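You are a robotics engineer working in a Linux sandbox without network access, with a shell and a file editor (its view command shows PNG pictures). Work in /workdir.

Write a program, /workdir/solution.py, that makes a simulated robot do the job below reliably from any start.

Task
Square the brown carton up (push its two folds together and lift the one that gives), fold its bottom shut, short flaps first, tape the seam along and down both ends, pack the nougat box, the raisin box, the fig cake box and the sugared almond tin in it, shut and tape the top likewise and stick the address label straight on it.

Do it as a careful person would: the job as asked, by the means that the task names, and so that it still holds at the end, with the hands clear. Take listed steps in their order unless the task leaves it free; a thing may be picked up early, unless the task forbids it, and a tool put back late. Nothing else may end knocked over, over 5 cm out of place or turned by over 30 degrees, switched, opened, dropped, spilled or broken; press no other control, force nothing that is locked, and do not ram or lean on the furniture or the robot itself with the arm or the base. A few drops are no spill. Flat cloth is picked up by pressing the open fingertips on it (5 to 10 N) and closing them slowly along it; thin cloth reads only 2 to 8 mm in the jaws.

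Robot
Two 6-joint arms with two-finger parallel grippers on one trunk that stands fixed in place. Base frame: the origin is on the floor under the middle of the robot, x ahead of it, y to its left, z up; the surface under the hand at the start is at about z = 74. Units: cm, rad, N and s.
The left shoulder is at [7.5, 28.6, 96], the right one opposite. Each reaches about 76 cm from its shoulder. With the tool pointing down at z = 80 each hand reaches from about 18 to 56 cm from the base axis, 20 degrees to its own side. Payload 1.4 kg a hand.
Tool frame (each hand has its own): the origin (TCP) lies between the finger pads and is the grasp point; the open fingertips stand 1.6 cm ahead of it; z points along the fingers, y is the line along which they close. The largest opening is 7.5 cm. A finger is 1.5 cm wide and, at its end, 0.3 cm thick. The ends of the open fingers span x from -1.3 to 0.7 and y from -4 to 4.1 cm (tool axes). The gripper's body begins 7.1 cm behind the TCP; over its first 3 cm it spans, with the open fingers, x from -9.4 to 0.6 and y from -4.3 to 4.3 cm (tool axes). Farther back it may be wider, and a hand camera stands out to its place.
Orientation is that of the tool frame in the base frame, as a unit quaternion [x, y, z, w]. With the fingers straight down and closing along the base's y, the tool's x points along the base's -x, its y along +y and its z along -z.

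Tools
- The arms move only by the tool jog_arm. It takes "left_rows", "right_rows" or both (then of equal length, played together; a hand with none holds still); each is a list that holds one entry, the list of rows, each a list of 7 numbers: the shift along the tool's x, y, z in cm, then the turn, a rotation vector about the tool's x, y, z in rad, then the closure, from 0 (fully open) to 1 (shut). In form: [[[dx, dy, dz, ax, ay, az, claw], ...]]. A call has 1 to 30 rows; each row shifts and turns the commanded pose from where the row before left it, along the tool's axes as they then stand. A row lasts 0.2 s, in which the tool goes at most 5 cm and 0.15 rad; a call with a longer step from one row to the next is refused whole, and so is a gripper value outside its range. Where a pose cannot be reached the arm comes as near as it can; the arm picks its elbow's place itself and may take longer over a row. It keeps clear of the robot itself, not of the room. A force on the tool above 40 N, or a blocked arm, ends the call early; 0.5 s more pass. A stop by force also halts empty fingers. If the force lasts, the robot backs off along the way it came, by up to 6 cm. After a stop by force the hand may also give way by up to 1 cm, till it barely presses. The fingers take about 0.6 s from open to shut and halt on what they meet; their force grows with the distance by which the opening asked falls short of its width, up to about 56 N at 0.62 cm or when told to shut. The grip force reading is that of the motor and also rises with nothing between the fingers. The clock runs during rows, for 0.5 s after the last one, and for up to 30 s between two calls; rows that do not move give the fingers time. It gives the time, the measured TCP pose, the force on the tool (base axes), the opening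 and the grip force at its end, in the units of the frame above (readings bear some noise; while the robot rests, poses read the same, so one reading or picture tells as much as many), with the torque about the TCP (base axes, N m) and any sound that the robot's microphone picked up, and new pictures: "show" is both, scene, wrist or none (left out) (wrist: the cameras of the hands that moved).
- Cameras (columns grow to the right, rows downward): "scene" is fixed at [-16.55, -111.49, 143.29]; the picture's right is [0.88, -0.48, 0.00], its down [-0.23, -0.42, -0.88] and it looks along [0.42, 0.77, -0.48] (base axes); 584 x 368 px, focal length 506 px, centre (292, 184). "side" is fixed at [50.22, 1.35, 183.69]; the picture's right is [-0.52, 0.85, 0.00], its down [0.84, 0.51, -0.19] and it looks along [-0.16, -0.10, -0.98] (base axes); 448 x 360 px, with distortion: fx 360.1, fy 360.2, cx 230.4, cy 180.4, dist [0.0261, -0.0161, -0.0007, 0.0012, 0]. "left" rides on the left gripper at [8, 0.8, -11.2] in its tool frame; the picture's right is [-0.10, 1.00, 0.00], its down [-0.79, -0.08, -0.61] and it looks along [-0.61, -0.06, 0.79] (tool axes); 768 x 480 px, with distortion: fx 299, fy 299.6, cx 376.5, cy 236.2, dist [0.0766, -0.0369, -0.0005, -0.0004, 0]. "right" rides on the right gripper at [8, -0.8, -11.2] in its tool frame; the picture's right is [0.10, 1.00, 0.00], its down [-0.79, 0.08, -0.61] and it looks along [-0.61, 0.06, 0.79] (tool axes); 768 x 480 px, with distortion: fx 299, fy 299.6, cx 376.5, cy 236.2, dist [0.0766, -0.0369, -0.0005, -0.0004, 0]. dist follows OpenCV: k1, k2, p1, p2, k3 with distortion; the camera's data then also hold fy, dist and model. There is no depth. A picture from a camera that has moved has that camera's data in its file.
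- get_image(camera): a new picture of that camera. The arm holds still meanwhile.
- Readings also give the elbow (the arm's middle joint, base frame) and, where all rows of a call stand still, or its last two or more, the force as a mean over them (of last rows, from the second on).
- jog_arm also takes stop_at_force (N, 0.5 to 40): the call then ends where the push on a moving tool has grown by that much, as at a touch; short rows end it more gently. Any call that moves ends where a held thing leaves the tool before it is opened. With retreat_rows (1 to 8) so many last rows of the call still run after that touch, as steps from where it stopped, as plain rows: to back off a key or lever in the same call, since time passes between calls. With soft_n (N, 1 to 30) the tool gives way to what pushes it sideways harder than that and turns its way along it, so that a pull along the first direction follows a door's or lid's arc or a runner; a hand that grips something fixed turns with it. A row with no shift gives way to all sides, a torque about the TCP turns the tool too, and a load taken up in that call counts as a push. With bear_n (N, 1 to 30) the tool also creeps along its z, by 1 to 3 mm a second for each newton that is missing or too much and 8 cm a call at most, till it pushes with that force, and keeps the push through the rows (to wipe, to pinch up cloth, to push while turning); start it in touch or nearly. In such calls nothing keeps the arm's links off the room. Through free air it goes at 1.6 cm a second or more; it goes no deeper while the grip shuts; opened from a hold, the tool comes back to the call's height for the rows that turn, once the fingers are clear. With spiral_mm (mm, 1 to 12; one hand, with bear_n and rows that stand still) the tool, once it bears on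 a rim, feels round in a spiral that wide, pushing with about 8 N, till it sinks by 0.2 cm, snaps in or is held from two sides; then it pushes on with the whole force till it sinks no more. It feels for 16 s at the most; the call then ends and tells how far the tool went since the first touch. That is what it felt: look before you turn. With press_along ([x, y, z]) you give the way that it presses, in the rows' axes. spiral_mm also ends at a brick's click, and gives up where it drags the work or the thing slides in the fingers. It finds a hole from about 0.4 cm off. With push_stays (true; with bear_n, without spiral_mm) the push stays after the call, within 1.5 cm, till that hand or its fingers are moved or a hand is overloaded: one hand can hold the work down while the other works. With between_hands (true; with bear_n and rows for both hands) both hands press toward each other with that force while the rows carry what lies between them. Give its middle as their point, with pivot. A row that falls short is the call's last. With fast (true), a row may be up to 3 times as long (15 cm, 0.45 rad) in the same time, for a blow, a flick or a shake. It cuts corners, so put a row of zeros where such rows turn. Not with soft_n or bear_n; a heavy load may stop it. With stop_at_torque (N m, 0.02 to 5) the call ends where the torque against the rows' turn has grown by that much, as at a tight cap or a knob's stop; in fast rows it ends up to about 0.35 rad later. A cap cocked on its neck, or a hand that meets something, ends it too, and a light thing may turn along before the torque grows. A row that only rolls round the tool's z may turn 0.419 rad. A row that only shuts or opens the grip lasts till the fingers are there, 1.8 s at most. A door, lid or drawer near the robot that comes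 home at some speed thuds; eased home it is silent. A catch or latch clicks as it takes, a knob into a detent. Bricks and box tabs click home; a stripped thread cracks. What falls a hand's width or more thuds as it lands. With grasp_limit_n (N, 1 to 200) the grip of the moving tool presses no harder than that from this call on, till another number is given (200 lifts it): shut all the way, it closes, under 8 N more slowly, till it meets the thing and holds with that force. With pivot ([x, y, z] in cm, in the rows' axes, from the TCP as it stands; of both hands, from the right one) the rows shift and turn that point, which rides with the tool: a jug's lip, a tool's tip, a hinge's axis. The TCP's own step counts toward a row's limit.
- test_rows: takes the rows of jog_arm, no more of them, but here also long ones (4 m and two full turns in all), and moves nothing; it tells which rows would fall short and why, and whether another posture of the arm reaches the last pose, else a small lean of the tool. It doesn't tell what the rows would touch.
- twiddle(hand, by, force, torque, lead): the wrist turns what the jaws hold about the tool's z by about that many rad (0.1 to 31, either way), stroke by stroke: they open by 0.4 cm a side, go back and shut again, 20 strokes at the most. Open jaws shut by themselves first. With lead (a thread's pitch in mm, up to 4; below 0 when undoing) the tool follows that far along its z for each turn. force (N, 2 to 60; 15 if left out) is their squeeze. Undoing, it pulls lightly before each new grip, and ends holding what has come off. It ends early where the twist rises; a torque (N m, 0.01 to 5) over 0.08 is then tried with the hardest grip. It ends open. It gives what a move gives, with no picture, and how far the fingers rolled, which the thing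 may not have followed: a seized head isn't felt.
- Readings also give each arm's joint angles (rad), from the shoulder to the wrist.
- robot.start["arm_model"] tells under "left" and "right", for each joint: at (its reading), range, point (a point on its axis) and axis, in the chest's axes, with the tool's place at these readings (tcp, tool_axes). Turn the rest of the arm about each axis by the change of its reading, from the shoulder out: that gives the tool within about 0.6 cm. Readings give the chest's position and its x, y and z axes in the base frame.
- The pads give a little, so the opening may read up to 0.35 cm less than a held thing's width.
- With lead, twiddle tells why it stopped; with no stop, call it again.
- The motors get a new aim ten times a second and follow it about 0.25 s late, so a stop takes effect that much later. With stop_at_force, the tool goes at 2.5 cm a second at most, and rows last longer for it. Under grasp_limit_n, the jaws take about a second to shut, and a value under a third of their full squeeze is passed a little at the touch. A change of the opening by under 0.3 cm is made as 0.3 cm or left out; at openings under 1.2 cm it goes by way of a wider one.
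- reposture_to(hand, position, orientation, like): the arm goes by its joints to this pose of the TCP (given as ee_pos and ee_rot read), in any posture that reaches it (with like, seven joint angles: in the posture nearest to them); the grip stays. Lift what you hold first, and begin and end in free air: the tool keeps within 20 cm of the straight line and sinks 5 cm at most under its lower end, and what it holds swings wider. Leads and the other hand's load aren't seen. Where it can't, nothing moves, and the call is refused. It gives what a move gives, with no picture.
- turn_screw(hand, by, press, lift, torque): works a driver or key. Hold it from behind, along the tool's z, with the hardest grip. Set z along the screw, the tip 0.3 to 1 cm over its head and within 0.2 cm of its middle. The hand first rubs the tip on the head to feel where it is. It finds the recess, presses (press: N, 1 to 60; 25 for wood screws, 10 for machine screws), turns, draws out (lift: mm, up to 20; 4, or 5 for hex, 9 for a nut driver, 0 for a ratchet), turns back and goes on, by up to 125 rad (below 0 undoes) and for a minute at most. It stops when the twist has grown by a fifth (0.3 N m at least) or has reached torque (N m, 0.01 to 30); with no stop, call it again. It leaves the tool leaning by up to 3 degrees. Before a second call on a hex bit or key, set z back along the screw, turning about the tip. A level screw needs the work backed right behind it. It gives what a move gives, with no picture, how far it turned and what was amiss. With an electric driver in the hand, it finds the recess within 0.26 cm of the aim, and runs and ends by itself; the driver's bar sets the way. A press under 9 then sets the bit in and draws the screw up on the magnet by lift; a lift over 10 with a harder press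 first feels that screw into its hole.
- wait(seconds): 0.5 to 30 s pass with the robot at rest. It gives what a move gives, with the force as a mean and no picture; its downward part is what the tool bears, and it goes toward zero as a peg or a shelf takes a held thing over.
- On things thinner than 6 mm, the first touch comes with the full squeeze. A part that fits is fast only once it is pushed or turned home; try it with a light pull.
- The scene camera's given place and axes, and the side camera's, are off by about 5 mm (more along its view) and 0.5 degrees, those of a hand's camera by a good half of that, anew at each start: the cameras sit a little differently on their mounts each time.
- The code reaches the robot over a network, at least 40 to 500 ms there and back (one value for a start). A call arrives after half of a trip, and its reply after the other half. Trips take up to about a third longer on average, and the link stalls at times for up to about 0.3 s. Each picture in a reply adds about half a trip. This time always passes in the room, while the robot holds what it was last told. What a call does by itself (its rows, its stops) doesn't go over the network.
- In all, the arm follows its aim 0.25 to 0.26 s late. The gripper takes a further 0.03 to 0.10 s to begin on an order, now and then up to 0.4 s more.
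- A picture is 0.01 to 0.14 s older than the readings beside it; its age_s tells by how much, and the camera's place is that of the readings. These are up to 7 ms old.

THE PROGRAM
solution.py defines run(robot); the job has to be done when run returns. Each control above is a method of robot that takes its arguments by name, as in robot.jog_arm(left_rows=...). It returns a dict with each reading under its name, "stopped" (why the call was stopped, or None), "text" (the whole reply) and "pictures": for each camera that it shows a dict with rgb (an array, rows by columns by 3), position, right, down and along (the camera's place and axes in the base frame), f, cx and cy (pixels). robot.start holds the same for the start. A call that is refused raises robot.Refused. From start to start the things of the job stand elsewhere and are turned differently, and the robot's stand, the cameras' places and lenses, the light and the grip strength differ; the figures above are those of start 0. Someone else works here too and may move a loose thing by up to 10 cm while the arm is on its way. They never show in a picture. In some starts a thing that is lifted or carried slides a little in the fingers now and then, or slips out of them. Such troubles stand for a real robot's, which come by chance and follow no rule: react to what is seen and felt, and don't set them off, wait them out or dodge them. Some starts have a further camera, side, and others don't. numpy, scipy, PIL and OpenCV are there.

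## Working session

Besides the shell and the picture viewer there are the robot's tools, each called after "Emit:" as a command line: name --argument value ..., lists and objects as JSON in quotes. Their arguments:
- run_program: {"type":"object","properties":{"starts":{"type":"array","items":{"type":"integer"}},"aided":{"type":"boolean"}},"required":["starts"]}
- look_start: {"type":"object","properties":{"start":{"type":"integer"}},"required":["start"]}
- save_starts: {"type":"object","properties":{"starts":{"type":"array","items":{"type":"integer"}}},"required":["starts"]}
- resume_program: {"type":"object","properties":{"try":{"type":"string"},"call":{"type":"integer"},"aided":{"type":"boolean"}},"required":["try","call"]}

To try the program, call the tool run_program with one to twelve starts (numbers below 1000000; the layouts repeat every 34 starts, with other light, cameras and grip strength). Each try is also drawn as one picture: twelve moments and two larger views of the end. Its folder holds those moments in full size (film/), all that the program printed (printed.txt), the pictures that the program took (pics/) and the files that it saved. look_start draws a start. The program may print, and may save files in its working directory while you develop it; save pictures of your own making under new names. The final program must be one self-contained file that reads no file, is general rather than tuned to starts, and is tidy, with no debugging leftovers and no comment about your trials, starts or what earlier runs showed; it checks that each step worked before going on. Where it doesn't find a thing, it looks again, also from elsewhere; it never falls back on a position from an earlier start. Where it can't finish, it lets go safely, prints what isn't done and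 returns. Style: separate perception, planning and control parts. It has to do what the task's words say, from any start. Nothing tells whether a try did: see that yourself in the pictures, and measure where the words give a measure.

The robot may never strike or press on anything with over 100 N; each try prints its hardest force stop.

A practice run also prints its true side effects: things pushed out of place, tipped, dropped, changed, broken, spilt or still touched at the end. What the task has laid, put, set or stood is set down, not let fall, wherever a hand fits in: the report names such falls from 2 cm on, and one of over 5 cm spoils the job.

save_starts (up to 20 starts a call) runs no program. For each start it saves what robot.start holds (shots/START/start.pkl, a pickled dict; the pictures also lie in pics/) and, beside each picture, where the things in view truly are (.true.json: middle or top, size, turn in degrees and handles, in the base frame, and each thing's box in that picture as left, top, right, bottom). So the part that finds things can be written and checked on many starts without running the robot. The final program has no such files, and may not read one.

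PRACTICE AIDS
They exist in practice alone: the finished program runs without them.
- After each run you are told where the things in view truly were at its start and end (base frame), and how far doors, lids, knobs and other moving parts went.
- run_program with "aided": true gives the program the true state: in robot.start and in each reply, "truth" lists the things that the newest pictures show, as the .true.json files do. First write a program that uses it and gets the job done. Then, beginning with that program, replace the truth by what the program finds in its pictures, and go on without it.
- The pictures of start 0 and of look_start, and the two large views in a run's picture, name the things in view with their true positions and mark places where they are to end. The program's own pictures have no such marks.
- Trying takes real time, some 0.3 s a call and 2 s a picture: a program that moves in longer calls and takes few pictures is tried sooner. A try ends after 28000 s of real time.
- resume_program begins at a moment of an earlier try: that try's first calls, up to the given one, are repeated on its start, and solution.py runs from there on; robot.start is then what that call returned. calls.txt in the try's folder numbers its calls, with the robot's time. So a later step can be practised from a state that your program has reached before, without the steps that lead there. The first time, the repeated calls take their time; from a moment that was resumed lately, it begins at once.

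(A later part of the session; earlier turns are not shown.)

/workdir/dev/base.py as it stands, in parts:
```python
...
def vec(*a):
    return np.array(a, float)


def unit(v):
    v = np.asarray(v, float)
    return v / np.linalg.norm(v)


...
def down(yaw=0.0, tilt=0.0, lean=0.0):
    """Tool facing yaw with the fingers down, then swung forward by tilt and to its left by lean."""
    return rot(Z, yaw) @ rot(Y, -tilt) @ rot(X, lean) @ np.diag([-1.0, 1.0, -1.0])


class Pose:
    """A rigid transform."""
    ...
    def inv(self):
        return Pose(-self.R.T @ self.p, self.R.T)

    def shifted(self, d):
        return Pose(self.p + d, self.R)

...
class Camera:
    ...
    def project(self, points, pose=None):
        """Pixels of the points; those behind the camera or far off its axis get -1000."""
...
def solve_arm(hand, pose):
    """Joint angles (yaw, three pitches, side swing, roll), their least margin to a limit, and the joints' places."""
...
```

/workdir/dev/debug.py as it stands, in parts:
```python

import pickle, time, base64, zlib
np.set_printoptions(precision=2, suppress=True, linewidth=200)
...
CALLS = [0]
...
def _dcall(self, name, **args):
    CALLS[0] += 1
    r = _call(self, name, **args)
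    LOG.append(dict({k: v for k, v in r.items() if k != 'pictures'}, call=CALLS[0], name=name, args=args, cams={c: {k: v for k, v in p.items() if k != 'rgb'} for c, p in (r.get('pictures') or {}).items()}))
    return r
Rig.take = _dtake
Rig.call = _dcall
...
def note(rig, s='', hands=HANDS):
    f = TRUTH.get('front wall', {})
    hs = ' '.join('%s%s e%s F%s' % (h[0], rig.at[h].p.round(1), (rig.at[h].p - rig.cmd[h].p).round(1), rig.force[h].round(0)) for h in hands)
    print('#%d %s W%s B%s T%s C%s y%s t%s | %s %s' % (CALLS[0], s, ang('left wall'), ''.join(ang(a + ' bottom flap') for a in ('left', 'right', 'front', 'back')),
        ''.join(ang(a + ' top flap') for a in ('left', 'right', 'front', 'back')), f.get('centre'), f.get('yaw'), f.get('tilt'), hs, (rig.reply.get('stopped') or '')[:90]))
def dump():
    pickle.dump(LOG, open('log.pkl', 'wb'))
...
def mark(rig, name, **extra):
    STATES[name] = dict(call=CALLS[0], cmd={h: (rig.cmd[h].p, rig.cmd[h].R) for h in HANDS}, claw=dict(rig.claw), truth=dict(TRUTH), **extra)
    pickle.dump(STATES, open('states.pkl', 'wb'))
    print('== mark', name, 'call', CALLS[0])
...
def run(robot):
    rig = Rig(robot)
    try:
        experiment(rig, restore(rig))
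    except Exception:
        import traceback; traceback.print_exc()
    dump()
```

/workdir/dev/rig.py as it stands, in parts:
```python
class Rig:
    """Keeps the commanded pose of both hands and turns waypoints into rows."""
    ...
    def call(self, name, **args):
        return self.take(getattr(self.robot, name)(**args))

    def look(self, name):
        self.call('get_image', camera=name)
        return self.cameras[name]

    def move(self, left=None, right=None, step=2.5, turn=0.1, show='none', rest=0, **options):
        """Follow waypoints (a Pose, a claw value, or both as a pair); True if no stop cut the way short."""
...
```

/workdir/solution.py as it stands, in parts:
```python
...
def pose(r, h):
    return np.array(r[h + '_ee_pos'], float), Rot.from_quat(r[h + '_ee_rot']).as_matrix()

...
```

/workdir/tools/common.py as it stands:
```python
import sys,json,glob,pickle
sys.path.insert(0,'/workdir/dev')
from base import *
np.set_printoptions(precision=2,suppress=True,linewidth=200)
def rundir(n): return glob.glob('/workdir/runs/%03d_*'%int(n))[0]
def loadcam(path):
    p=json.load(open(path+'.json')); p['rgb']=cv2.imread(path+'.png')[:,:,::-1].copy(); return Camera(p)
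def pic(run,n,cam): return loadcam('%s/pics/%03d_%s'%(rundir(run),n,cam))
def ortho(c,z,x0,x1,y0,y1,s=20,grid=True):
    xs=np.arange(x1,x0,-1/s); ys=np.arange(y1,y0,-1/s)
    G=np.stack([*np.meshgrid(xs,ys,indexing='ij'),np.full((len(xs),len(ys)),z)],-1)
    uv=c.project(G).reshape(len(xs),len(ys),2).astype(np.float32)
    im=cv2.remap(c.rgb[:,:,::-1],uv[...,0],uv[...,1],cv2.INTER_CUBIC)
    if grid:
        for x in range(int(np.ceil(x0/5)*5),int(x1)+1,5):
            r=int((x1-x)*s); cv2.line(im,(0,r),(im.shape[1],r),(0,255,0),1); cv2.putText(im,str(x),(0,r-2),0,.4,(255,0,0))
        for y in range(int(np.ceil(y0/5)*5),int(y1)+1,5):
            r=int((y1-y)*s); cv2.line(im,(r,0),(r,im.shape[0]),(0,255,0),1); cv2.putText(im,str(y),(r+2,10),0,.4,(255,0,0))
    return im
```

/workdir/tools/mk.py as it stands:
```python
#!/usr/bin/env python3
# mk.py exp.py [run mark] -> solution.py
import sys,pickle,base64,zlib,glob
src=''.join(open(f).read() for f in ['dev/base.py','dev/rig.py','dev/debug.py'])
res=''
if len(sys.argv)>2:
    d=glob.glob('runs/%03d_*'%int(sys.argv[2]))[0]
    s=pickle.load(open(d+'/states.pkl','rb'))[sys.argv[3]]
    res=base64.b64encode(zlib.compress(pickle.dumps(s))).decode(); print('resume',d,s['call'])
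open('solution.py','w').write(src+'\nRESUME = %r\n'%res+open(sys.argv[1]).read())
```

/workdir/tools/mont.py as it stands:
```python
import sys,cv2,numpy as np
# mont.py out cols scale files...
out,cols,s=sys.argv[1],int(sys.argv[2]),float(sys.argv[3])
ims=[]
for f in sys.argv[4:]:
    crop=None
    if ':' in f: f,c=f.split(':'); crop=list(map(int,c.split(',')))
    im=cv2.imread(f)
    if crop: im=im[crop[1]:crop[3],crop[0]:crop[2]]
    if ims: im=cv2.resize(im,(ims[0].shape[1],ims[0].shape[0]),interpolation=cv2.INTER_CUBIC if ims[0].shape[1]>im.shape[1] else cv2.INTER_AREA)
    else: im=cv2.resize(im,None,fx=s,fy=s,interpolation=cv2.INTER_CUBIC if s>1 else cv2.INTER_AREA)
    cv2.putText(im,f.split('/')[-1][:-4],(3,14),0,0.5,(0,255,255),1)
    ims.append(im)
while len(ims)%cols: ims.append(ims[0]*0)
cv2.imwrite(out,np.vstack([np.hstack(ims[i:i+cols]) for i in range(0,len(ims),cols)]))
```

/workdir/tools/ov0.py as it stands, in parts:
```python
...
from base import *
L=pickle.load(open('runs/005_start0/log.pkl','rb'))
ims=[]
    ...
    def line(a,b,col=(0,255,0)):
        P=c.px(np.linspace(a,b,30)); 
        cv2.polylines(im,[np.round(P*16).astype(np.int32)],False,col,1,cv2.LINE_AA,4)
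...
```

View /workdir/view/a.png

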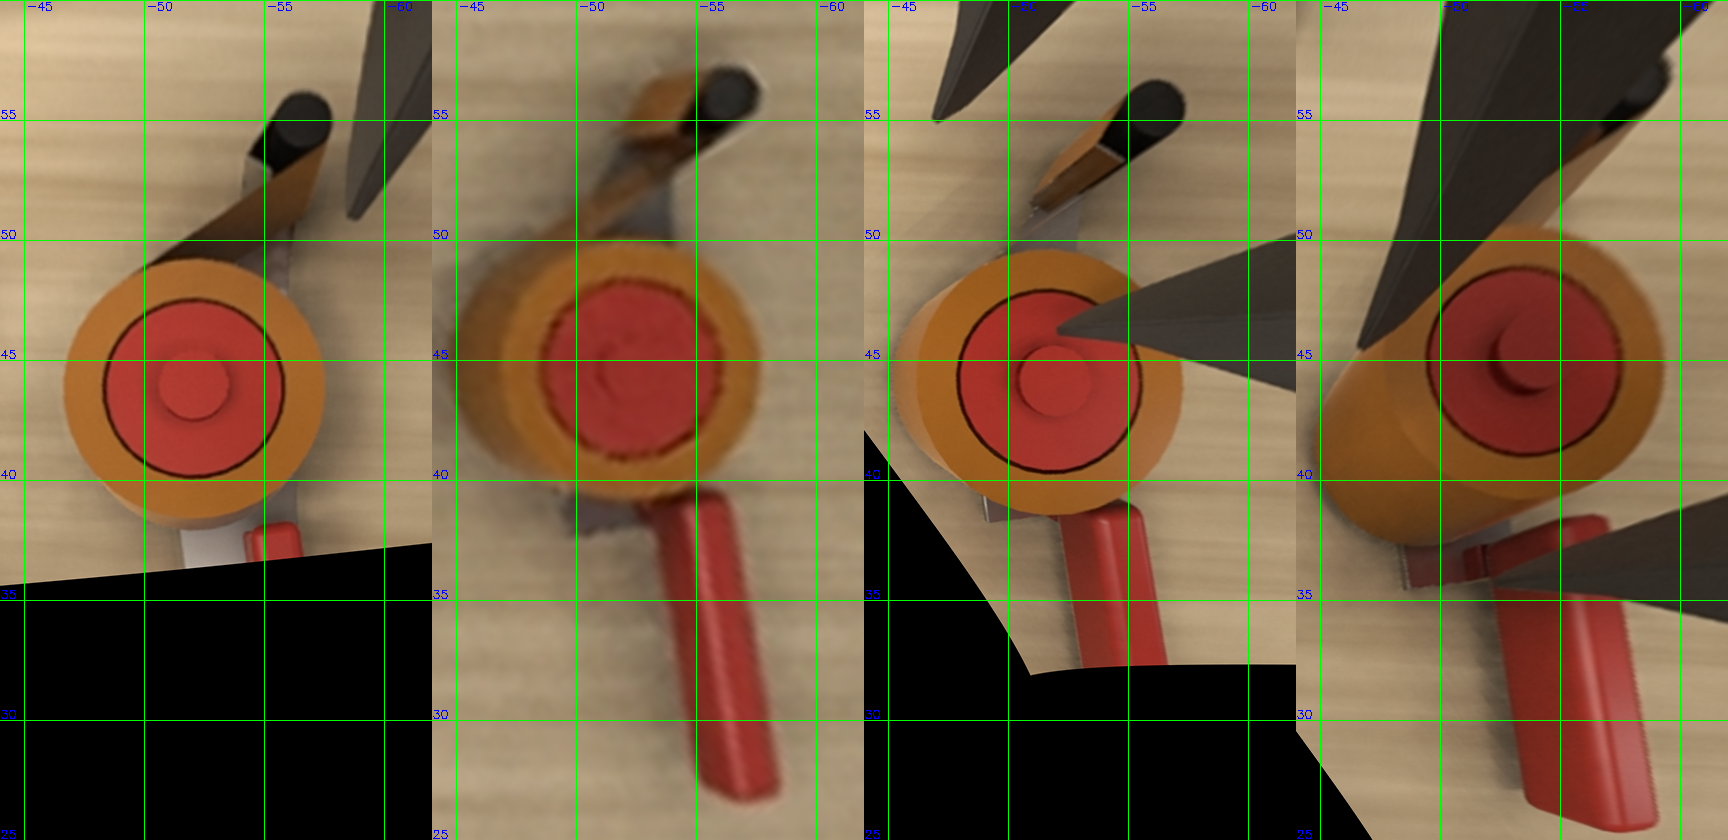

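```bash
cd /workdir; python3 - <<'E'
import sys; sys.path.insert(0,'tools')
from common import *
ims=[]
for s in range(34):
    c=loadcam(f'shots/{s}/pics/000_side'); k=2.6
    im=ortho(c,74.5,10,90,-75,50,k,False)
    def px(x,y): return int((50-y)*k),int((90-x)*k)
    for x in (20,40,60,80): cv2.line(im,px(x,50),px(x,-75),(0,255,0),1)
    for y in (-60,-30,0,30): cv2.line(im,px(10,y),px(90,y),(0,255,0),1)
    cv2.putText(im,str(s),(3,18),0,.7,(0,255,255),2); ims.append(im)
ims+= [ims[0]*0]*2
cv2.imwrite('view/a.png',np.vstack([np.hstack(ims[i:i+6]) for i in range(0,36,6)]))
E
```

```text
(no output)
```

View /workdir/view/a.png

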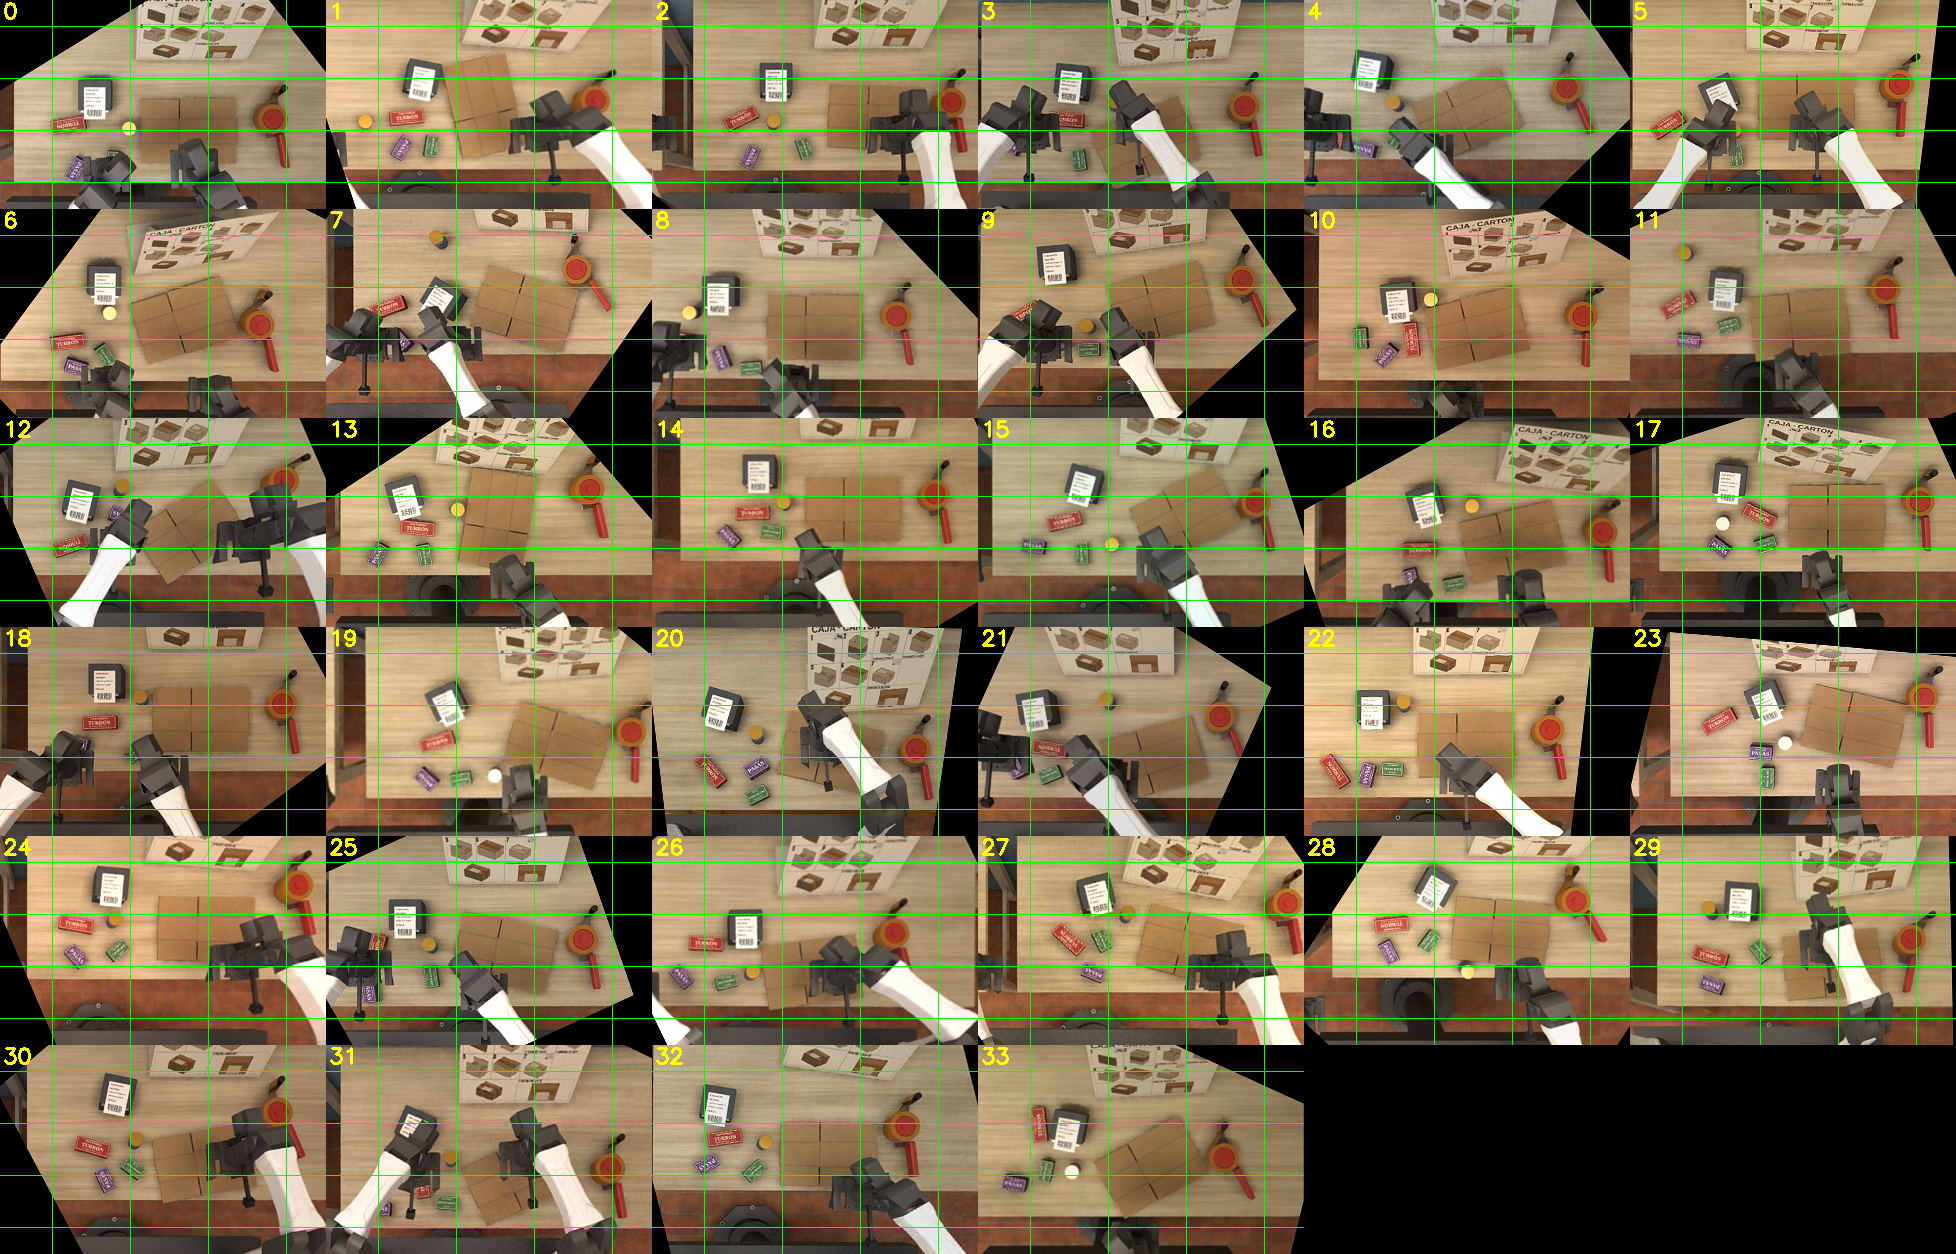

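```bash
cd /workdir
cat > dev/exp.py <<'E'
def experiment(rig, s):
    cx, A, C = 44.7, 6.5, -30.5
    B = A - 22
    RL, RR = down(0, 10, -40), down(0, 10, 40)
    def tip(p, R): return Pose(vec(*p) - R[:, 2] * 1.6, R)
    rig.move(left=(tip((cx, A + 2, 88), RL), 1), right=(tip((cx, C - 2, 88), RR), 1))
    rig.move(left=tip((cx, A + 2, 76), RL), right=tip((cx, C - 2, 76), RR))
    rig.move(left=tip((cx, A + 2, 74), RL), right=tip((cx, C - 2, 74), RR), step=0.5)
    note(rig, 'down')
    rig.move(left=tip((cx, A, 74), RL), right=tip((cx, C, 74), RR), step=0.5, show='both')
    note(rig, 'touch')
    mark(rig, 'touch')
    for d, h in [(0.5, 0), (1, 0.3), (1.3, 1), (1.6, 2)]:
        rig.move(right=tip((cx, C + d, 74 + h), RR), step=0.5)
        note(rig, 'push')
    for a in [20, 30, 45, 60, 75, 90]:
        t = math.radians(a)
        rig.move(right=tip((cx, B - 13.4 * math.cos(t), 74 + 13.4 * math.sin(t) - 1), RR), step=1, show='scene' if a in (30, 60, 90) else 'none')
        note(rig, 'arc %d' % a)
    mark(rig, 'square')
    rig.move(right=rig.cmd['right'].shifted(vec(0, -14, 0)), step=1.5, rest=3, show='scene')
    note(rig, 'free')
    rig.call('wait', seconds=5)
    note(rig, 'wait')
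E
python3 tools/mk.py dev/exp.py
```

```text
(no output)
```

Emit:
run_program --starts '[8]' --aided true

```text
start 8: the program ran to its end; ended at 29 s after 16 calls; force stops 0; side effects: pc label feed is still touched; picture: runs/006_start8/film.png
truly, at the start (base frame, cm): brown carton middle [44.7, -4.5, 74.2], turned -90.0 degrees; nougat box middle [39.6, 37.1, 75.2], turned -98.0 degrees; brown carton inside top [40.5, -4.5, 81.8], turned -90.0 degrees; raisin box middle [32.9, 23.4, 75.8], turned 22.0 degrees; fig cake box middle [29.1, 12.1, 75.5], turned 95.0 degrees; sugared almond tin middle [50.3, 34.2, 76.9], turned -42.0 degrees; address label middle [55.2, 23.0, 81.5], turned -90.0 degrees; brown carton front bottom flap middle [36.1, -4.5, 74.2], turned to 0.0 degrees (shut 90.0, open 0.0); brown carton left bottom flap middle [36.5, -1.0, 74.8], turned to 0.0 degrees (shut 90.0, open 0.0); brown carton back bottom flap middle [36.1, -19.5, 75.1], turned to 0.0 degrees (shut 90.0, open 0.0); brown carton left wall middle [44.7, -1.0, 74.8], turned to 2.0 degrees (shut 90.0, open 0.0); brown carton right bottom flap middle [36.5, -23.0, 74.4], turned to -0.0 degrees (shut 90.0, open 0.0); label feeder middle [57.8, 23.0, 77.7], turned -90.0 degrees; brown carton back wall middle [44.7, -19.5, 75.1], turned to 178.0 degrees (shut 90.0, open 0.0); brown carton right wall middle [44.7, -23.0, 74.4], turned to 2.0 degrees (shut 90.0, open 0.0); brown carton left top flap middle [52.9, -1.0, 74.8], turned to 0.0 degrees (shut 90.0, open 0.0)
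truly, at the end (base frame, cm): brown carton middle [44.9, -4.1, 74.2], turned -91.0 degrees; nougat box middle [39.6, 37.1, 75.2], turned -98.0 degrees; brown carton inside top [40.7, -4.0, 81.8], turned -91.0 degrees; raisin box middle [32.9, 23.4, 75.8], turned 22.0 degrees; fig cake box middle [29.1, 12.1, 75.5], turned 95.0 degrees; sugared almond tin middle [50.3, 34.2, 76.9], turned -42.0 degrees; address label middle [55.2, 23.0, 81.5], turned -90.0 degrees; brown carton left wall middle [44.9, -0.6, 74.8], turned to 2.0 degrees (shut 90.0, open 0.0); brown carton left top flap middle [53.2, -0.7, 74.8], turned to 0.0 degrees (shut 90.0, open 0.0); brown carton left bottom flap middle [36.7, -0.4, 74.8], turned to 0.0 degrees (shut 90.0, open 0.0); brown carton right wall middle [44.6, -22.6, 74.4], turned to 2.0 degrees (shut 90.0, open 0.0); brown carton back wall middle [44.6, -19.1, 75.1], turned to 178.0 degrees (shut 90.0, open 0.0); brown carton front top flap middle [53.5, -4.2, 74.2], turned to -0.0 degrees (shut 90.0, open 0.0); brown carton front bottom flap middle [36.2, -3.9, 74.2], turned to -0.0 degrees (shut 90.0, open 0.0); red tape gun middle [45.8, -42.9, 76.9], turned 7.0 degrees; brown carton right top flap middle [52.8, -22.7, 74.4], turned to -0.0 degrees (shut 90.0, open 0.0)
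truly, parts that move: brown carton front bottom flap turns from 90 (shut) to 0 (open) degrees: 0 at the start, 0 to 0 on the way, -0 at the end; brown carton left bottom flap turns from 90 (shut) to 0 (open) degrees: 0 at the start, 0 to 0 on the way, 0 at the end; brown carton back bottom flap turns from 90 (shut) to 0 (open) degrees: 0 at the start, 0 to 0 on the way, 0 at the end; brown carton left wall turns from 90 (shut) to 0 (open) degrees: 2 at the start, 2 to 2 on the way, 2 at the end; brown carton right bottom flap turns from 90 (shut) to 0 (open) degrees: -0 at the start, -0 to -0 on the way, -0 at the end; brown carton back wall turns from 90 (shut) to 0 (open) degrees: 178 at the start, 178 to 178 on the way, 178 at the end; brown carton right wall turns from 90 (shut) to 0 (open) degrees: 2 at the start, 2 to 2 on the way, 2 at the end; brown carton left top flap turns from 90 (shut) to 0 (open) degrees: 0 at the start, 0 to 0 on the way, 0 at the end
  -0   0~   0 T   0  ?   ?    0 C[44.7, -4.5, 74.2] y-90.0 t0 | l[45.   9.1 77.7] e[0.5 1.6 2.5] F[-14.  10.  18.] r[ 45.  -32.4  76.6] e[ 0.5 -0.8  1.4] F[ 2. -4.  6.] 
== mark touch call 4
#5 push W   2 B   0  -0   0~   0 T   0  ?   ?    0 C[44.7, -4.5, 74.2] y-90.0 t0 | l[45.   9.1 77.7] e[0.5 1.6 2.5] F[-11.  10.  17.] r[ 45.  -31.9  76.5] e[ 0.5 -0.9  1.3] F[-0. -3. 10.] 
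#6 push W   2 B   0  -0   0~   0 T   0  ?   ?    0 C[44.7, -4.2, 74.3] y-90.0 t1 | l[45.   9.1 77.7] e[0.5 1.6 2.5] F[-14.  10.  18.] r[ 44.9 -31.3  76.4] e[ 0.4 -0.8  0.9] F[-0. -1.  2.] 
#7 push W   2 B   0  -0   0~   0 T   0  ?   ?    0 C[44.8, -4.1, 74.5] y-90.0 t1 | l[45.   9.1 77.7] e[0.5 1.6 2.5] F[-15.   9.  18.] r[ 44.6 -30.6  76.4] e[ 0.1 -0.3  0.2] F[ 2. -2.  2.] 
#8 push W   2 B   0  -0   0~   0 T   0  ?   ?    0 C[44.9, -4.1, 74.4] y-91.0 t1 | l[45.   9.1 77.7] e[0.5 1.6 2.5] F[-13.  10.  18.] r[ 44.3 -30.2  76.6] e[-0.2 -0.2 -0.6] F[ 1. -1. -0.] 
#9 arc 20 W   2 B   0  -0   0~   0 T   0  ?   ?    0 C[44.9, -4.1, 74.2] y-91.0 t0 | l[45.   9.1 77.7] e[0.5 1.6 2.5] F[-13.   9.  18.] r[ 44.6 -29.4  78.1] e[ 0.1 -0.3 -0.7] F[ 1. -1. -0.] 
#10 arc 30 W   2 B   0  -0   0~   0 T   0  ?   ?    0 C[44.9, -4.1, 74.2] y-91.0 t0 | l[45.   9.1 77.7] e[0.5 1.6 2.5] F[-13.  10.  18.] r[ 44.6 -28.4  80.3] e[ 0.1 -0.3 -0.6] F[ 1. -1. -1.] 
#11 arc 45 W   2 B   0  -0   0~   0 T   0  ?   -0   0 C[44.9, -4.1, 74.2] y-91.0 t0 | l[45.   9.1 77.7] e[0.5 1.6 2.5] F[-13.   9.  18.] r[ 44.7 -26.3  83.2] e[ 0.2 -0.3 -0.5] F[ 1. -1. -0.] 
#12 arc 60 W   2 B   0  -0   0~   0 T   0  ?   -0   0 C[44.9, -4.1, 74.2] y-91.0 t0 | l[45.   9.1 77.7] e[0.5 1.6 2.5] F[-13.   9.  16.] r[ 44.5 -23.6  85.4] e[ 0.1 -0.3 -0.5] F[ 2. -1. -1.] 
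#13 arc 75 W   2 B   0  -0   0~   0 T   0  ?   -0   0 C[44.9, -4.1, 74.2] y-91.0 t0 | l[45.   9.1 77.7] e[0.5 1.6 2.5] F[-13.   9.  17.] r[ 44.4 -20.1  86.8] e[-0.1 -0.1 -0.4] F[0. 0. 0.] 
#14 arc 90 W   2 B   0  -0   0~   0 T   0  ?   -0   0 C[44.9, -4.1, 74.2] y-91.0 t0 | l[45.   9.1 77.7] e[0.5 1.6 2.5] F[-13.   9.  17.] r[ 44.4 -16.6  87.2] e[-0.1 -0.1 -0.4] F[ 1.  0. -1.] 
== mark square call 14
#15 free W   2 B   0  -0  -0   0~ T   0  ?   -0   0~ C[44.9, -4.1, 74.2] y-91.0 t0 | l[45.   9.1 77.7] e[0.5 1.6 2.5] F[-13.   9.  17.] r[ 44.3 -30.5  87.7] e[-0.2  0.   0.1] F[-1.  0. -0.] 
#16 wait W   2 B   0  -0  -0   0~ T   0  ?   -0   0~ C[44.9, -4.1, 74.2] y-91.0 t0 | l[45.   9.1 77.7] e[0.5 1.6 2.5] F[-11.   9.  16.] r[ 44.4 -30.5  87.7] e[-0.1  0.   0.1] F[-1.  1.  0.]
```

```bash
cd /workdir; P=runs/006_start8/pics; head -2 runs/006_start8/printed.txt; python3 tools/mont.py view/a.png 3 1.1 $P/004_scene.png $P/004_left.png $P/004_right.png
```

```text
#3 down W   2 B   0  -0   0~   0 T   0  ?   ?    0 C[44.7, -4.5, 74.2] y-90.0 t0 | l[44.8  9.7 77.5] e[0.3 0.2 2.3] F[-9.  4. 14.] r[ 44.8 -33.4  76.8] e[0.3 0.1 1.6] F[-2.  1.  4.] 
#4 touch W   2 B   0  -0   0~   0 T   0  ?   ?    0 C[44.7, -4.5, 74.2] y-90.0 t0 | l[45.   9.1 77.7] e[0.5 1.6 2.5] F[-14.  10.  18.] r[ 45.  -32.4  76.6] e[ 0.5 -0.8  1.4] F[ 2. -4.  6.] [ WARN:0@0.007] global loadsave.cpp:275 findDecoder imread_('runs/006_start8/pics/004_scene.png'): can't open/read file: check file path/integrity
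Traceback (most recent call last):
  File "/workdir/tools/mont.py", line 11, in <module>
    else: im=cv2.resize(im,None,fx=s,fy=s,interpolation=cv2.INTER_CUBIC if s>1 else cv2.INTER_AREA)
             ~~~~~~~~~~^^^^^^^^^^^^^^^^^^^^^^^^^^^^^^^^^^^^^^^^^^^^^^^^^^^^^^^^^^^^^^^^^^^^^^^^^^^^
cv2.error: OpenCV(4.12.0) /io/opencv/modules/imgproc/src/resize.cpp:4208: error: (-215:Assertion failed) !ssize.empty() in function 'resize'
```

View /workdir/view/a.png

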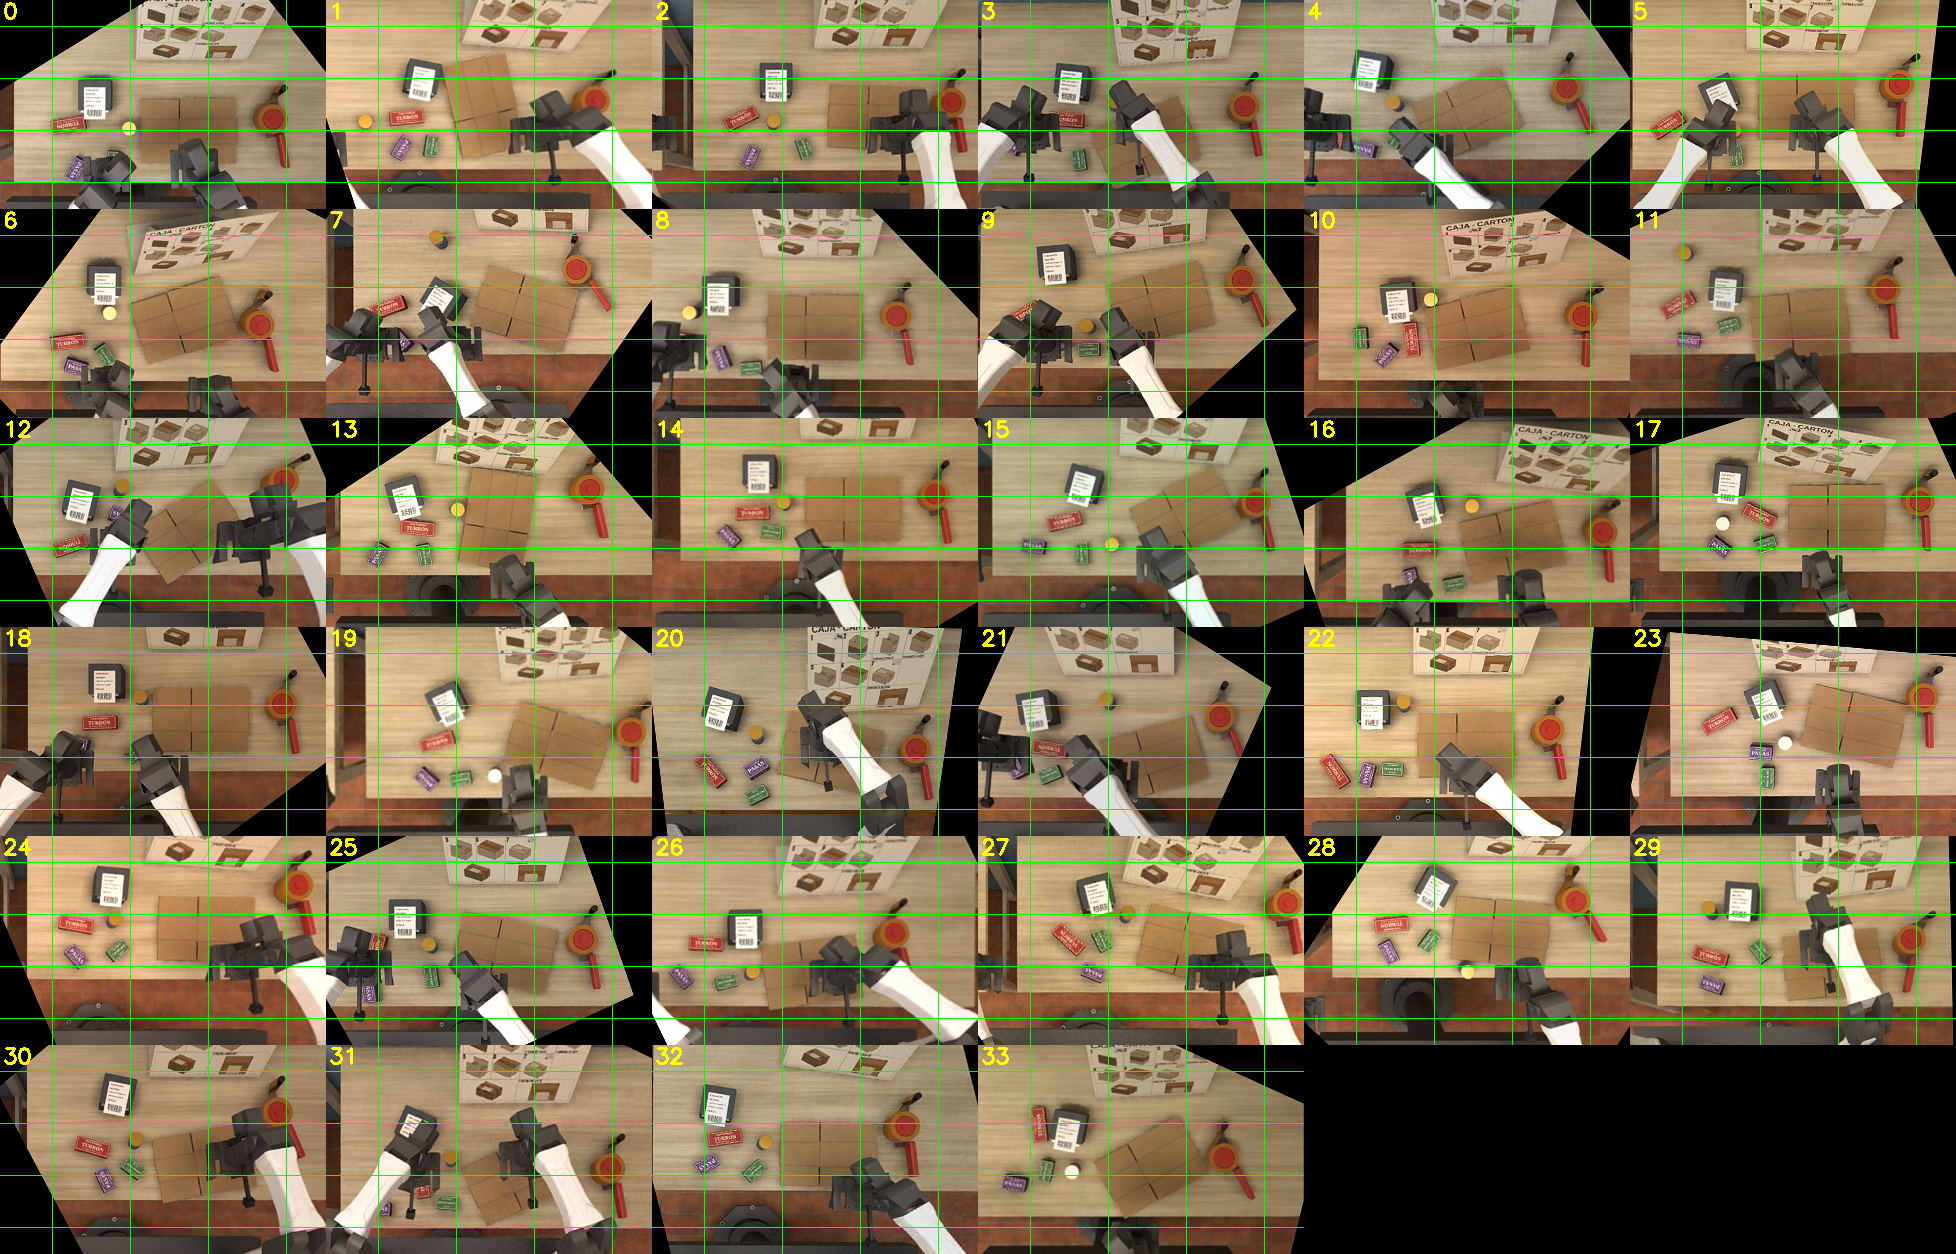

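```bash
cd /workdir; rm view/*.png; ls runs/006_start8/pics | tr '\n' ' '; cat > dev/exp.py <<'E'
def experiment(rig, s):
    P = vec(40, -14, 86)
    # left camera looks at the right hand
    RL = down(-80, 50)
    print(solve_arm('left', Pose((36, 12, 100), RL))[:2])
    rig.move(left=(Pose((36, 14, 101), RL), 0), right=(Pose(P, down(0)), 0))
    for yaw, claw in [(10, 0), (-80, 0), (-80, 1), (100, 1), (100, 0), (55, 0), (-35, 0)]:
        rig.move(right=(Pose(P, down(yaw)), claw), rest=4)
        rig.look('left'); rig.look('scene')
E
python3 tools/mk.py dev/exp.py
```

```text
000_left.json 000_left.png 000_right.json 000_right.png 000_scene.json 000_scene.png 000_side.json 000_side.png 005_left.json 005_left.png 005_right.json 005_right.png 005_scene.json 005_scene.png 012_scene.json 012_scene.png 014_scene.json 014_scene.png 016_scene.json 016_scene.png 017_scene.json 017_scene.png 
```

Emit:
run_program --starts '[8]'

```text
start 8: the program ran to its end; ended at 33 s after 23 calls; force stops 0; side effects: none; picture: runs/007_start8/film.png
truly, at the start (base frame, cm): brown carton middle [44.7, -4.5, 74.2], turned -90.0 degrees; nougat box middle [39.6, 37.1, 75.2], turned -98.0 degrees; brown carton inside top [40.5, -4.5, 81.8], turned -90.0 degrees; raisin box middle [32.9, 23.4, 75.8], turned 22.0 degrees; fig cake box middle [29.1, 12.1, 75.5], turned 95.0 degrees; sugared almond tin middle [50.3, 34.2, 76.9], turned -42.0 degrees; address label middle [55.2, 23.0, 81.5], turned -90.0 degrees; brown carton front bottom flap middle [36.1, -4.5, 74.2], turned to 0.0 degrees (shut 90.0, open 0.0); brown carton left bottom flap middle [36.5, -1.0, 74.8], turned to 0.0 degrees (shut 90.0, open 0.0); brown carton back bottom flap middle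 [36.1, -19.5, 75.1], turned to 0.0 degrees (shut 90.0, open 0.0); brown carton left wall middle [44.7, -1.0, 74.8], turned to 2.0 degrees (shut 90.0, open 0.0); brown carton right bottom flap middle [36.5, -23.0, 74.4], turned to -0.0 degrees (shut 90.0, open 0.0); label feeder middle [57.8, 23.0, 77.7], turned -90.0 degrees; brown carton back wall middle [44.7, -19.5, 75.1], turned to 178.0 degrees (shut 90.0, open 0.0); brown carton right wall middle [44.7, -23.0, 74.4], turned to 2.0 degrees (shut 90.0, open 0.0); brown carton left top flap middle [52.9, -1.0, 74.8], turned to 0.0 degrees (shut 90.0, open 0.0)
truly, at the end (base frame, cm): brown carton middle [44.7, -4.5, 74.2], turned -90.0 degrees; nougat box middle [39.6, 37.1, 75.2], turned -98.0 degrees; brown carton inside top [40.5, -4.5, 81.8], turned -90.0 degrees; raisin box middle [32.9, 23.4, 75.8], turned 22.0 degrees; fig cake box middle [29.1, 12.1, 75.5], turned 95.0 degrees; sugared almond tin middle [50.3, 34.2, 76.9], turned -42.0 degrees; address label middle [55.2, 23.0, 81.5], turned -90.0 degrees; brown carton back bottom flap middle [36.1, -19.5, 75.1], turned to 0.0 degrees (shut 90.0, open 0.0); brown carton back wall middle [44.7, -19.5, 75.1], turned to 178.0 degrees (shut 90.0, open 0.0); brown carton right bottom flap middle [36.5, -23.0, 74.4], turned to -0.0 degrees (shut 90.0, open 0.0); brown carton right wall middle [44.7, -23.0, 74.4], turned to 2.0 degrees (shut 90.0, open 0.0); brown carton front bottom flap middle [36.1, -4.5, 74.2], turned to 0.0 degrees (shut 90.0, open 0.0); brown carton left bottom flap middle [36.5, -1.0, 74.8], turned to 0.0 degrees (shut 90.0, open 0.0); brown carton left wall middle [44.7, -1.0, 74.8], turned to 2.0 degrees (shut 90.0, open 0.0); brown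 carton back top flap middle [53.3, -19.5, 75.1], turned to 0.0 degrees (shut 90.0, open 0.0); brown carton front top flap middle [53.3, -4.5, 74.2], turned to 0.0 degrees (shut 90.0, open 0.0)
truly, parts that move: brown carton front bottom flap turns from 90 (shut) to 0 (open) degrees: 0 at the start, 0 to 0 on the way, 0 at the end; brown carton left bottom flap turns from 90 (shut) to 0 (open) degrees: 0 at the start, 0 to 0 on the way, 0 at the end; brown carton back bottom flap turns from 90 (shut) to 0 (open) degrees: 0 at the start, 0 to 0 on the way, 0 at the end; brown carton left wall turns from 90 (shut) to 0 (open) degrees: 2 at the start, 2 to 2 on the way, 2 at the end; brown carton right bottom flap turns from 90 (shut) to 0 (open) degrees: -0 at the start, -0 to -0 on the way, -0 at the end; brown carton back wall turns from 90 (shut) to 0 (open) degrees: 178 at the start, 178 to 178 on the way, 178 at the end; brown carton right wall turns from 90 (shut) to 0 (open) degrees: 2 at the start, 2 to 2 on the way, 2 at the end; brown carton left top flap turns from 90 (shut) to 0 (open) degrees: 0 at the start, 0 to 0 on the way, 0 at the end
(array([-0.28, -0.04,  1.92,  0.78, -0.76, -0.92]), np.float64(0.7545286534367233))
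```

```bash
cd /workdir; ls runs/007_start8/pics | grep png | tr '\n' ' '; python3 - <<'E'
import sys; sys.path.insert(0,'tools')
from common import *
L=pickle.load(open(rundir(7)+'/log.pkl','rb'))
fs=sorted(glob.glob(rundir(7)+'/pics/*_left.png'))[1:]
js=[r for r in L if r['name']=='jog_arm' and 'left_rows' not in r['args']]
ims=[]
for f,r in list(zip(fs,js))[:5]:
    c=loadcam(f[:-4]); T=Pose(r['right_ee_pos'],Rotation.from_quat(r['right_ee_rot']).as_matrix())
    v=T.R.T@unit(T.p-c.pose.p); ax=0 if abs(v[1])>abs(v[0]) else 1
    s=18; a=np.arange(-13,13,1/s); z=np.arange(-26,4,1/s)
    G=np.zeros((len(z),len(a),3)); G[...,ax]=a[None]; G[...,2]=z[:,None]
    if ax==1: G[...,0]=-2
    uv=c.project(T@G.reshape(-1,3)).reshape(len(z),len(a),2).astype(np.float32)
    im=cv2.remap(c.rgb[:,:,::-1],uv[...,0],uv[...,1],cv2.INTER_CUBIC); im=(255*(im/255)**0.6).astype(np.uint8)
    for k in range(-10,11,5): cv2.line(im,(int((k+13)*s),0),(int((k+13)*s),999),(0,255,0),1); cv2.putText(im,'xy'[ax]+str(k),(int((k+13)*s),12),0,.45,(255,0,0))
    for k in range(-25,4,5): cv2.line(im,(0,int((k+26)*s)),(999,int((k+26)*s)),(0,255,0),1); cv2.putText(im,str(k),(0,int((k+26)*s)),0,.45,(255,0,0))
    print(v, T.inv()@c.pose.p); ims.append(im)
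cv2.imwrite('view/a.png',np.hstack(ims[:4]))
E
```

```text
000_left.png 000_right.png 000_scene.png 000_side.png 004_left.png 005_scene.png 007_left.png 008_scene.png 010_left.png 011_scene.png 015_left.png 016_scene.png 018_left.png 019_scene.png 021_left.png 022_scene.png 024_left.png 025_scene.png [ 0.02 -0.94  0.35] [ -1.12  42.34 -15.67]
[-0.93 -0.04  0.37] [ 42.02   1.68 -16.68]
[-0.93 -0.04  0.37] [ 42.04   1.74 -16.56]
[ 0.2  -0.92  0.35] [ -9.19  41.28 -15.64]
[0.93 0.02 0.37] [-42.34  -0.85 -16.75]
```

View /workdir/view/a.png

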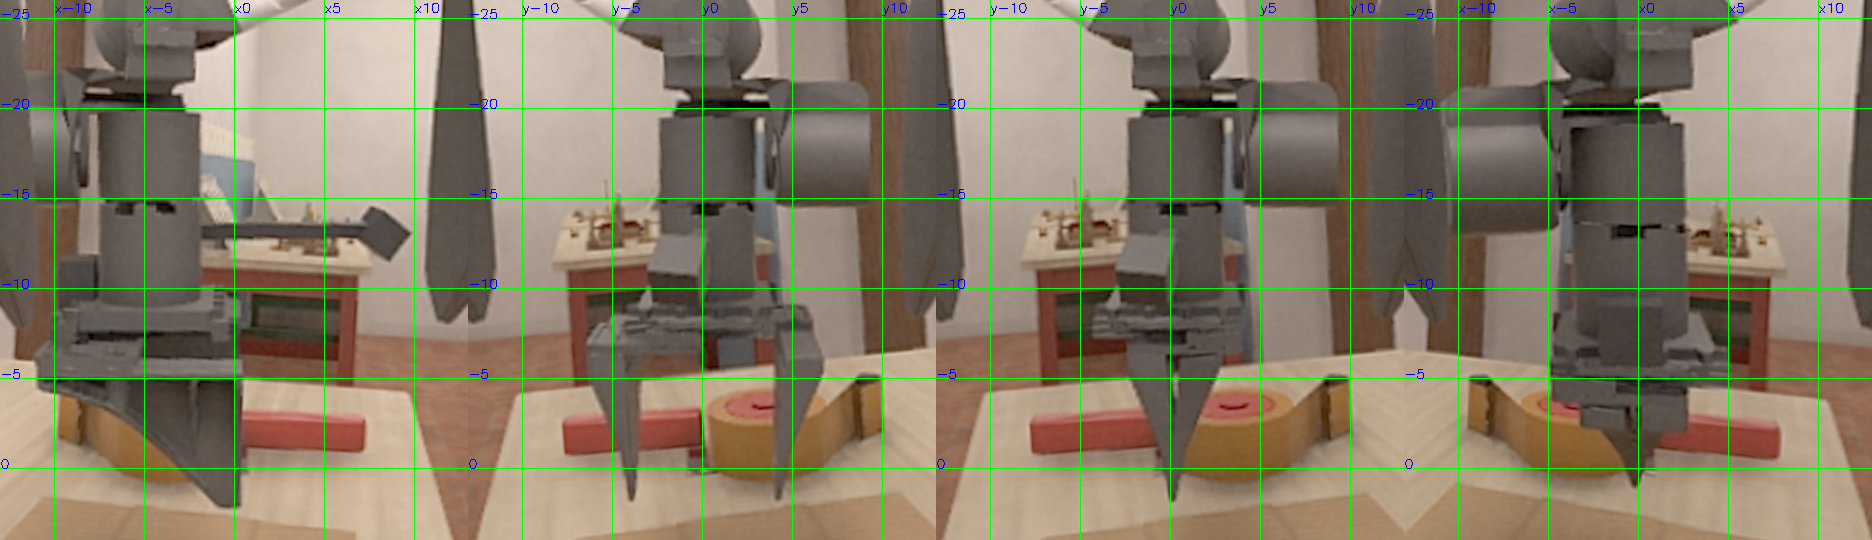

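```bash
cd /workdir
python3 - <<'E'
s=open('dev/debug.py').read()
s=s.replace("    return r\nRig.take","    for c, p in (r.get('pictures') or {}).items():\n        cv2.imwrite('c%03d_%s.png' % (CALLS[0], c), p['rgb'][:, :, ::-1])\n        json.dump({k: np.asarray(v).tolist() for k, v in p.items() if k != 'rgb'}, open('c%03d_%s.json' % (CALLS[0], c), 'w'))\n    return r\nRig.take").replace('import pickle,','import json, pickle,')
open('dev/debug.py','w').write(s)
s=open('tools/common.py').read()
s=s.replace("'%s/pics/%03d_%s'","'%s/c%03d_%s'")
open('tools/common.py','w').write(s)
E
cat > tools/v.py <<'E'
#!/usr/bin/env python3
# v.py run cols scale spec...   spec: 12s (scene) 12l 12r 12d (side), optional :x0,y0,x1,y1 ; 'S','D','L','R' = all of that camera; fN = film frame
import sys,glob,os,subprocess
d=glob.glob('/workdir/runs/%03d_*'%int(sys.argv[1]))[0]
N={'s':'scene','l':'left','r':'right','d':'side'}; fs=[]
for a in sys.argv[4:]:
    a,_,c=a.partition(':'); c=':'+c if c else ''
    if a in 'SDLR': fs+=[f+c for f in sorted(glob.glob(d+'/c*_%s.png'%N[a.lower()]))]
    elif a[0]=='f': fs+=[f+c for f in sorted(glob.glob(d+'/film/%s*.png'%('%02d'%int(a[1:]) if a[1:] else '')))]
    else: fs.append(d+'/c%03d_%s.png'%(int(a[:-1]),N[a[-1]])+c)
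if os.path.exists('/workdir/view/a.png'): os.remove('/workdir/view/a.png')
subprocess.run(['python3','/workdir/tools/mont.py','/workdir/view/a.png',sys.argv[2],sys.argv[3]]+fs)
E
cat > dev/exp.py <<'E'
def tip(p, R): return Pose(vec(*p) - R[:, 2] * 1.6, R)
def experiment(rig, s):
    cx, A, C = 42.7, 6.5, -30.5
    B = A - 22
    RL, RR = down(0, 15, -25), down(0, 15, 25)
    rig.move(left=(tip((cx, A + 1.5, 88), RL), 1), right=(tip((cx, C - 1.5, 88), RR), 1))
    rig.move(left=tip((cx, A + 1.5, 76), RL), right=tip((cx, C - 1.5, 76), RR))
    rig.move(left=tip((cx, A + 1.5, 73.7), RL), right=tip((cx, C - 1.5, 73.7), RR), step=0.5)
    note(rig, 'down')
    rig.move(left=tip((cx, A - .5, 73.7), RL), right=tip((cx, C + .5, 73.7), RR), step=0.5, show='both')
    note(rig, 'touch')
    mark(rig, 'touch')
    for d, h in [(1, 0), (1.5, 0.5), (1.8, 1.3), (2, 2.3)]:
        rig.move(right=tip((cx, C + d, 73.7 + h), RR), step=0.5)
        note(rig, 'push')
    for a in [20, 30, 45, 60, 75, 90]:
        t = math.radians(a)
        rig.move(right=tip((cx, B + 1 - 14 * math.cos(t), 74 + 14 * math.sin(t) - 1), RR), step=1, show='scene' if a in (30, 60, 90) else 'none')
        note(rig, 'arc %d' % a, ['right'])
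    mark(rig, 'square')
    rig.move(right=rig.cmd['right'].shifted(vec(0, -14, 0)), step=1.5, rest=3, show='scene')
    note(rig, 'free')
    rig.call('wait', seconds=5)
    note(rig, 'wait')
E
python3 tools/mk.py dev/exp.py
```

```text
(no output)
```

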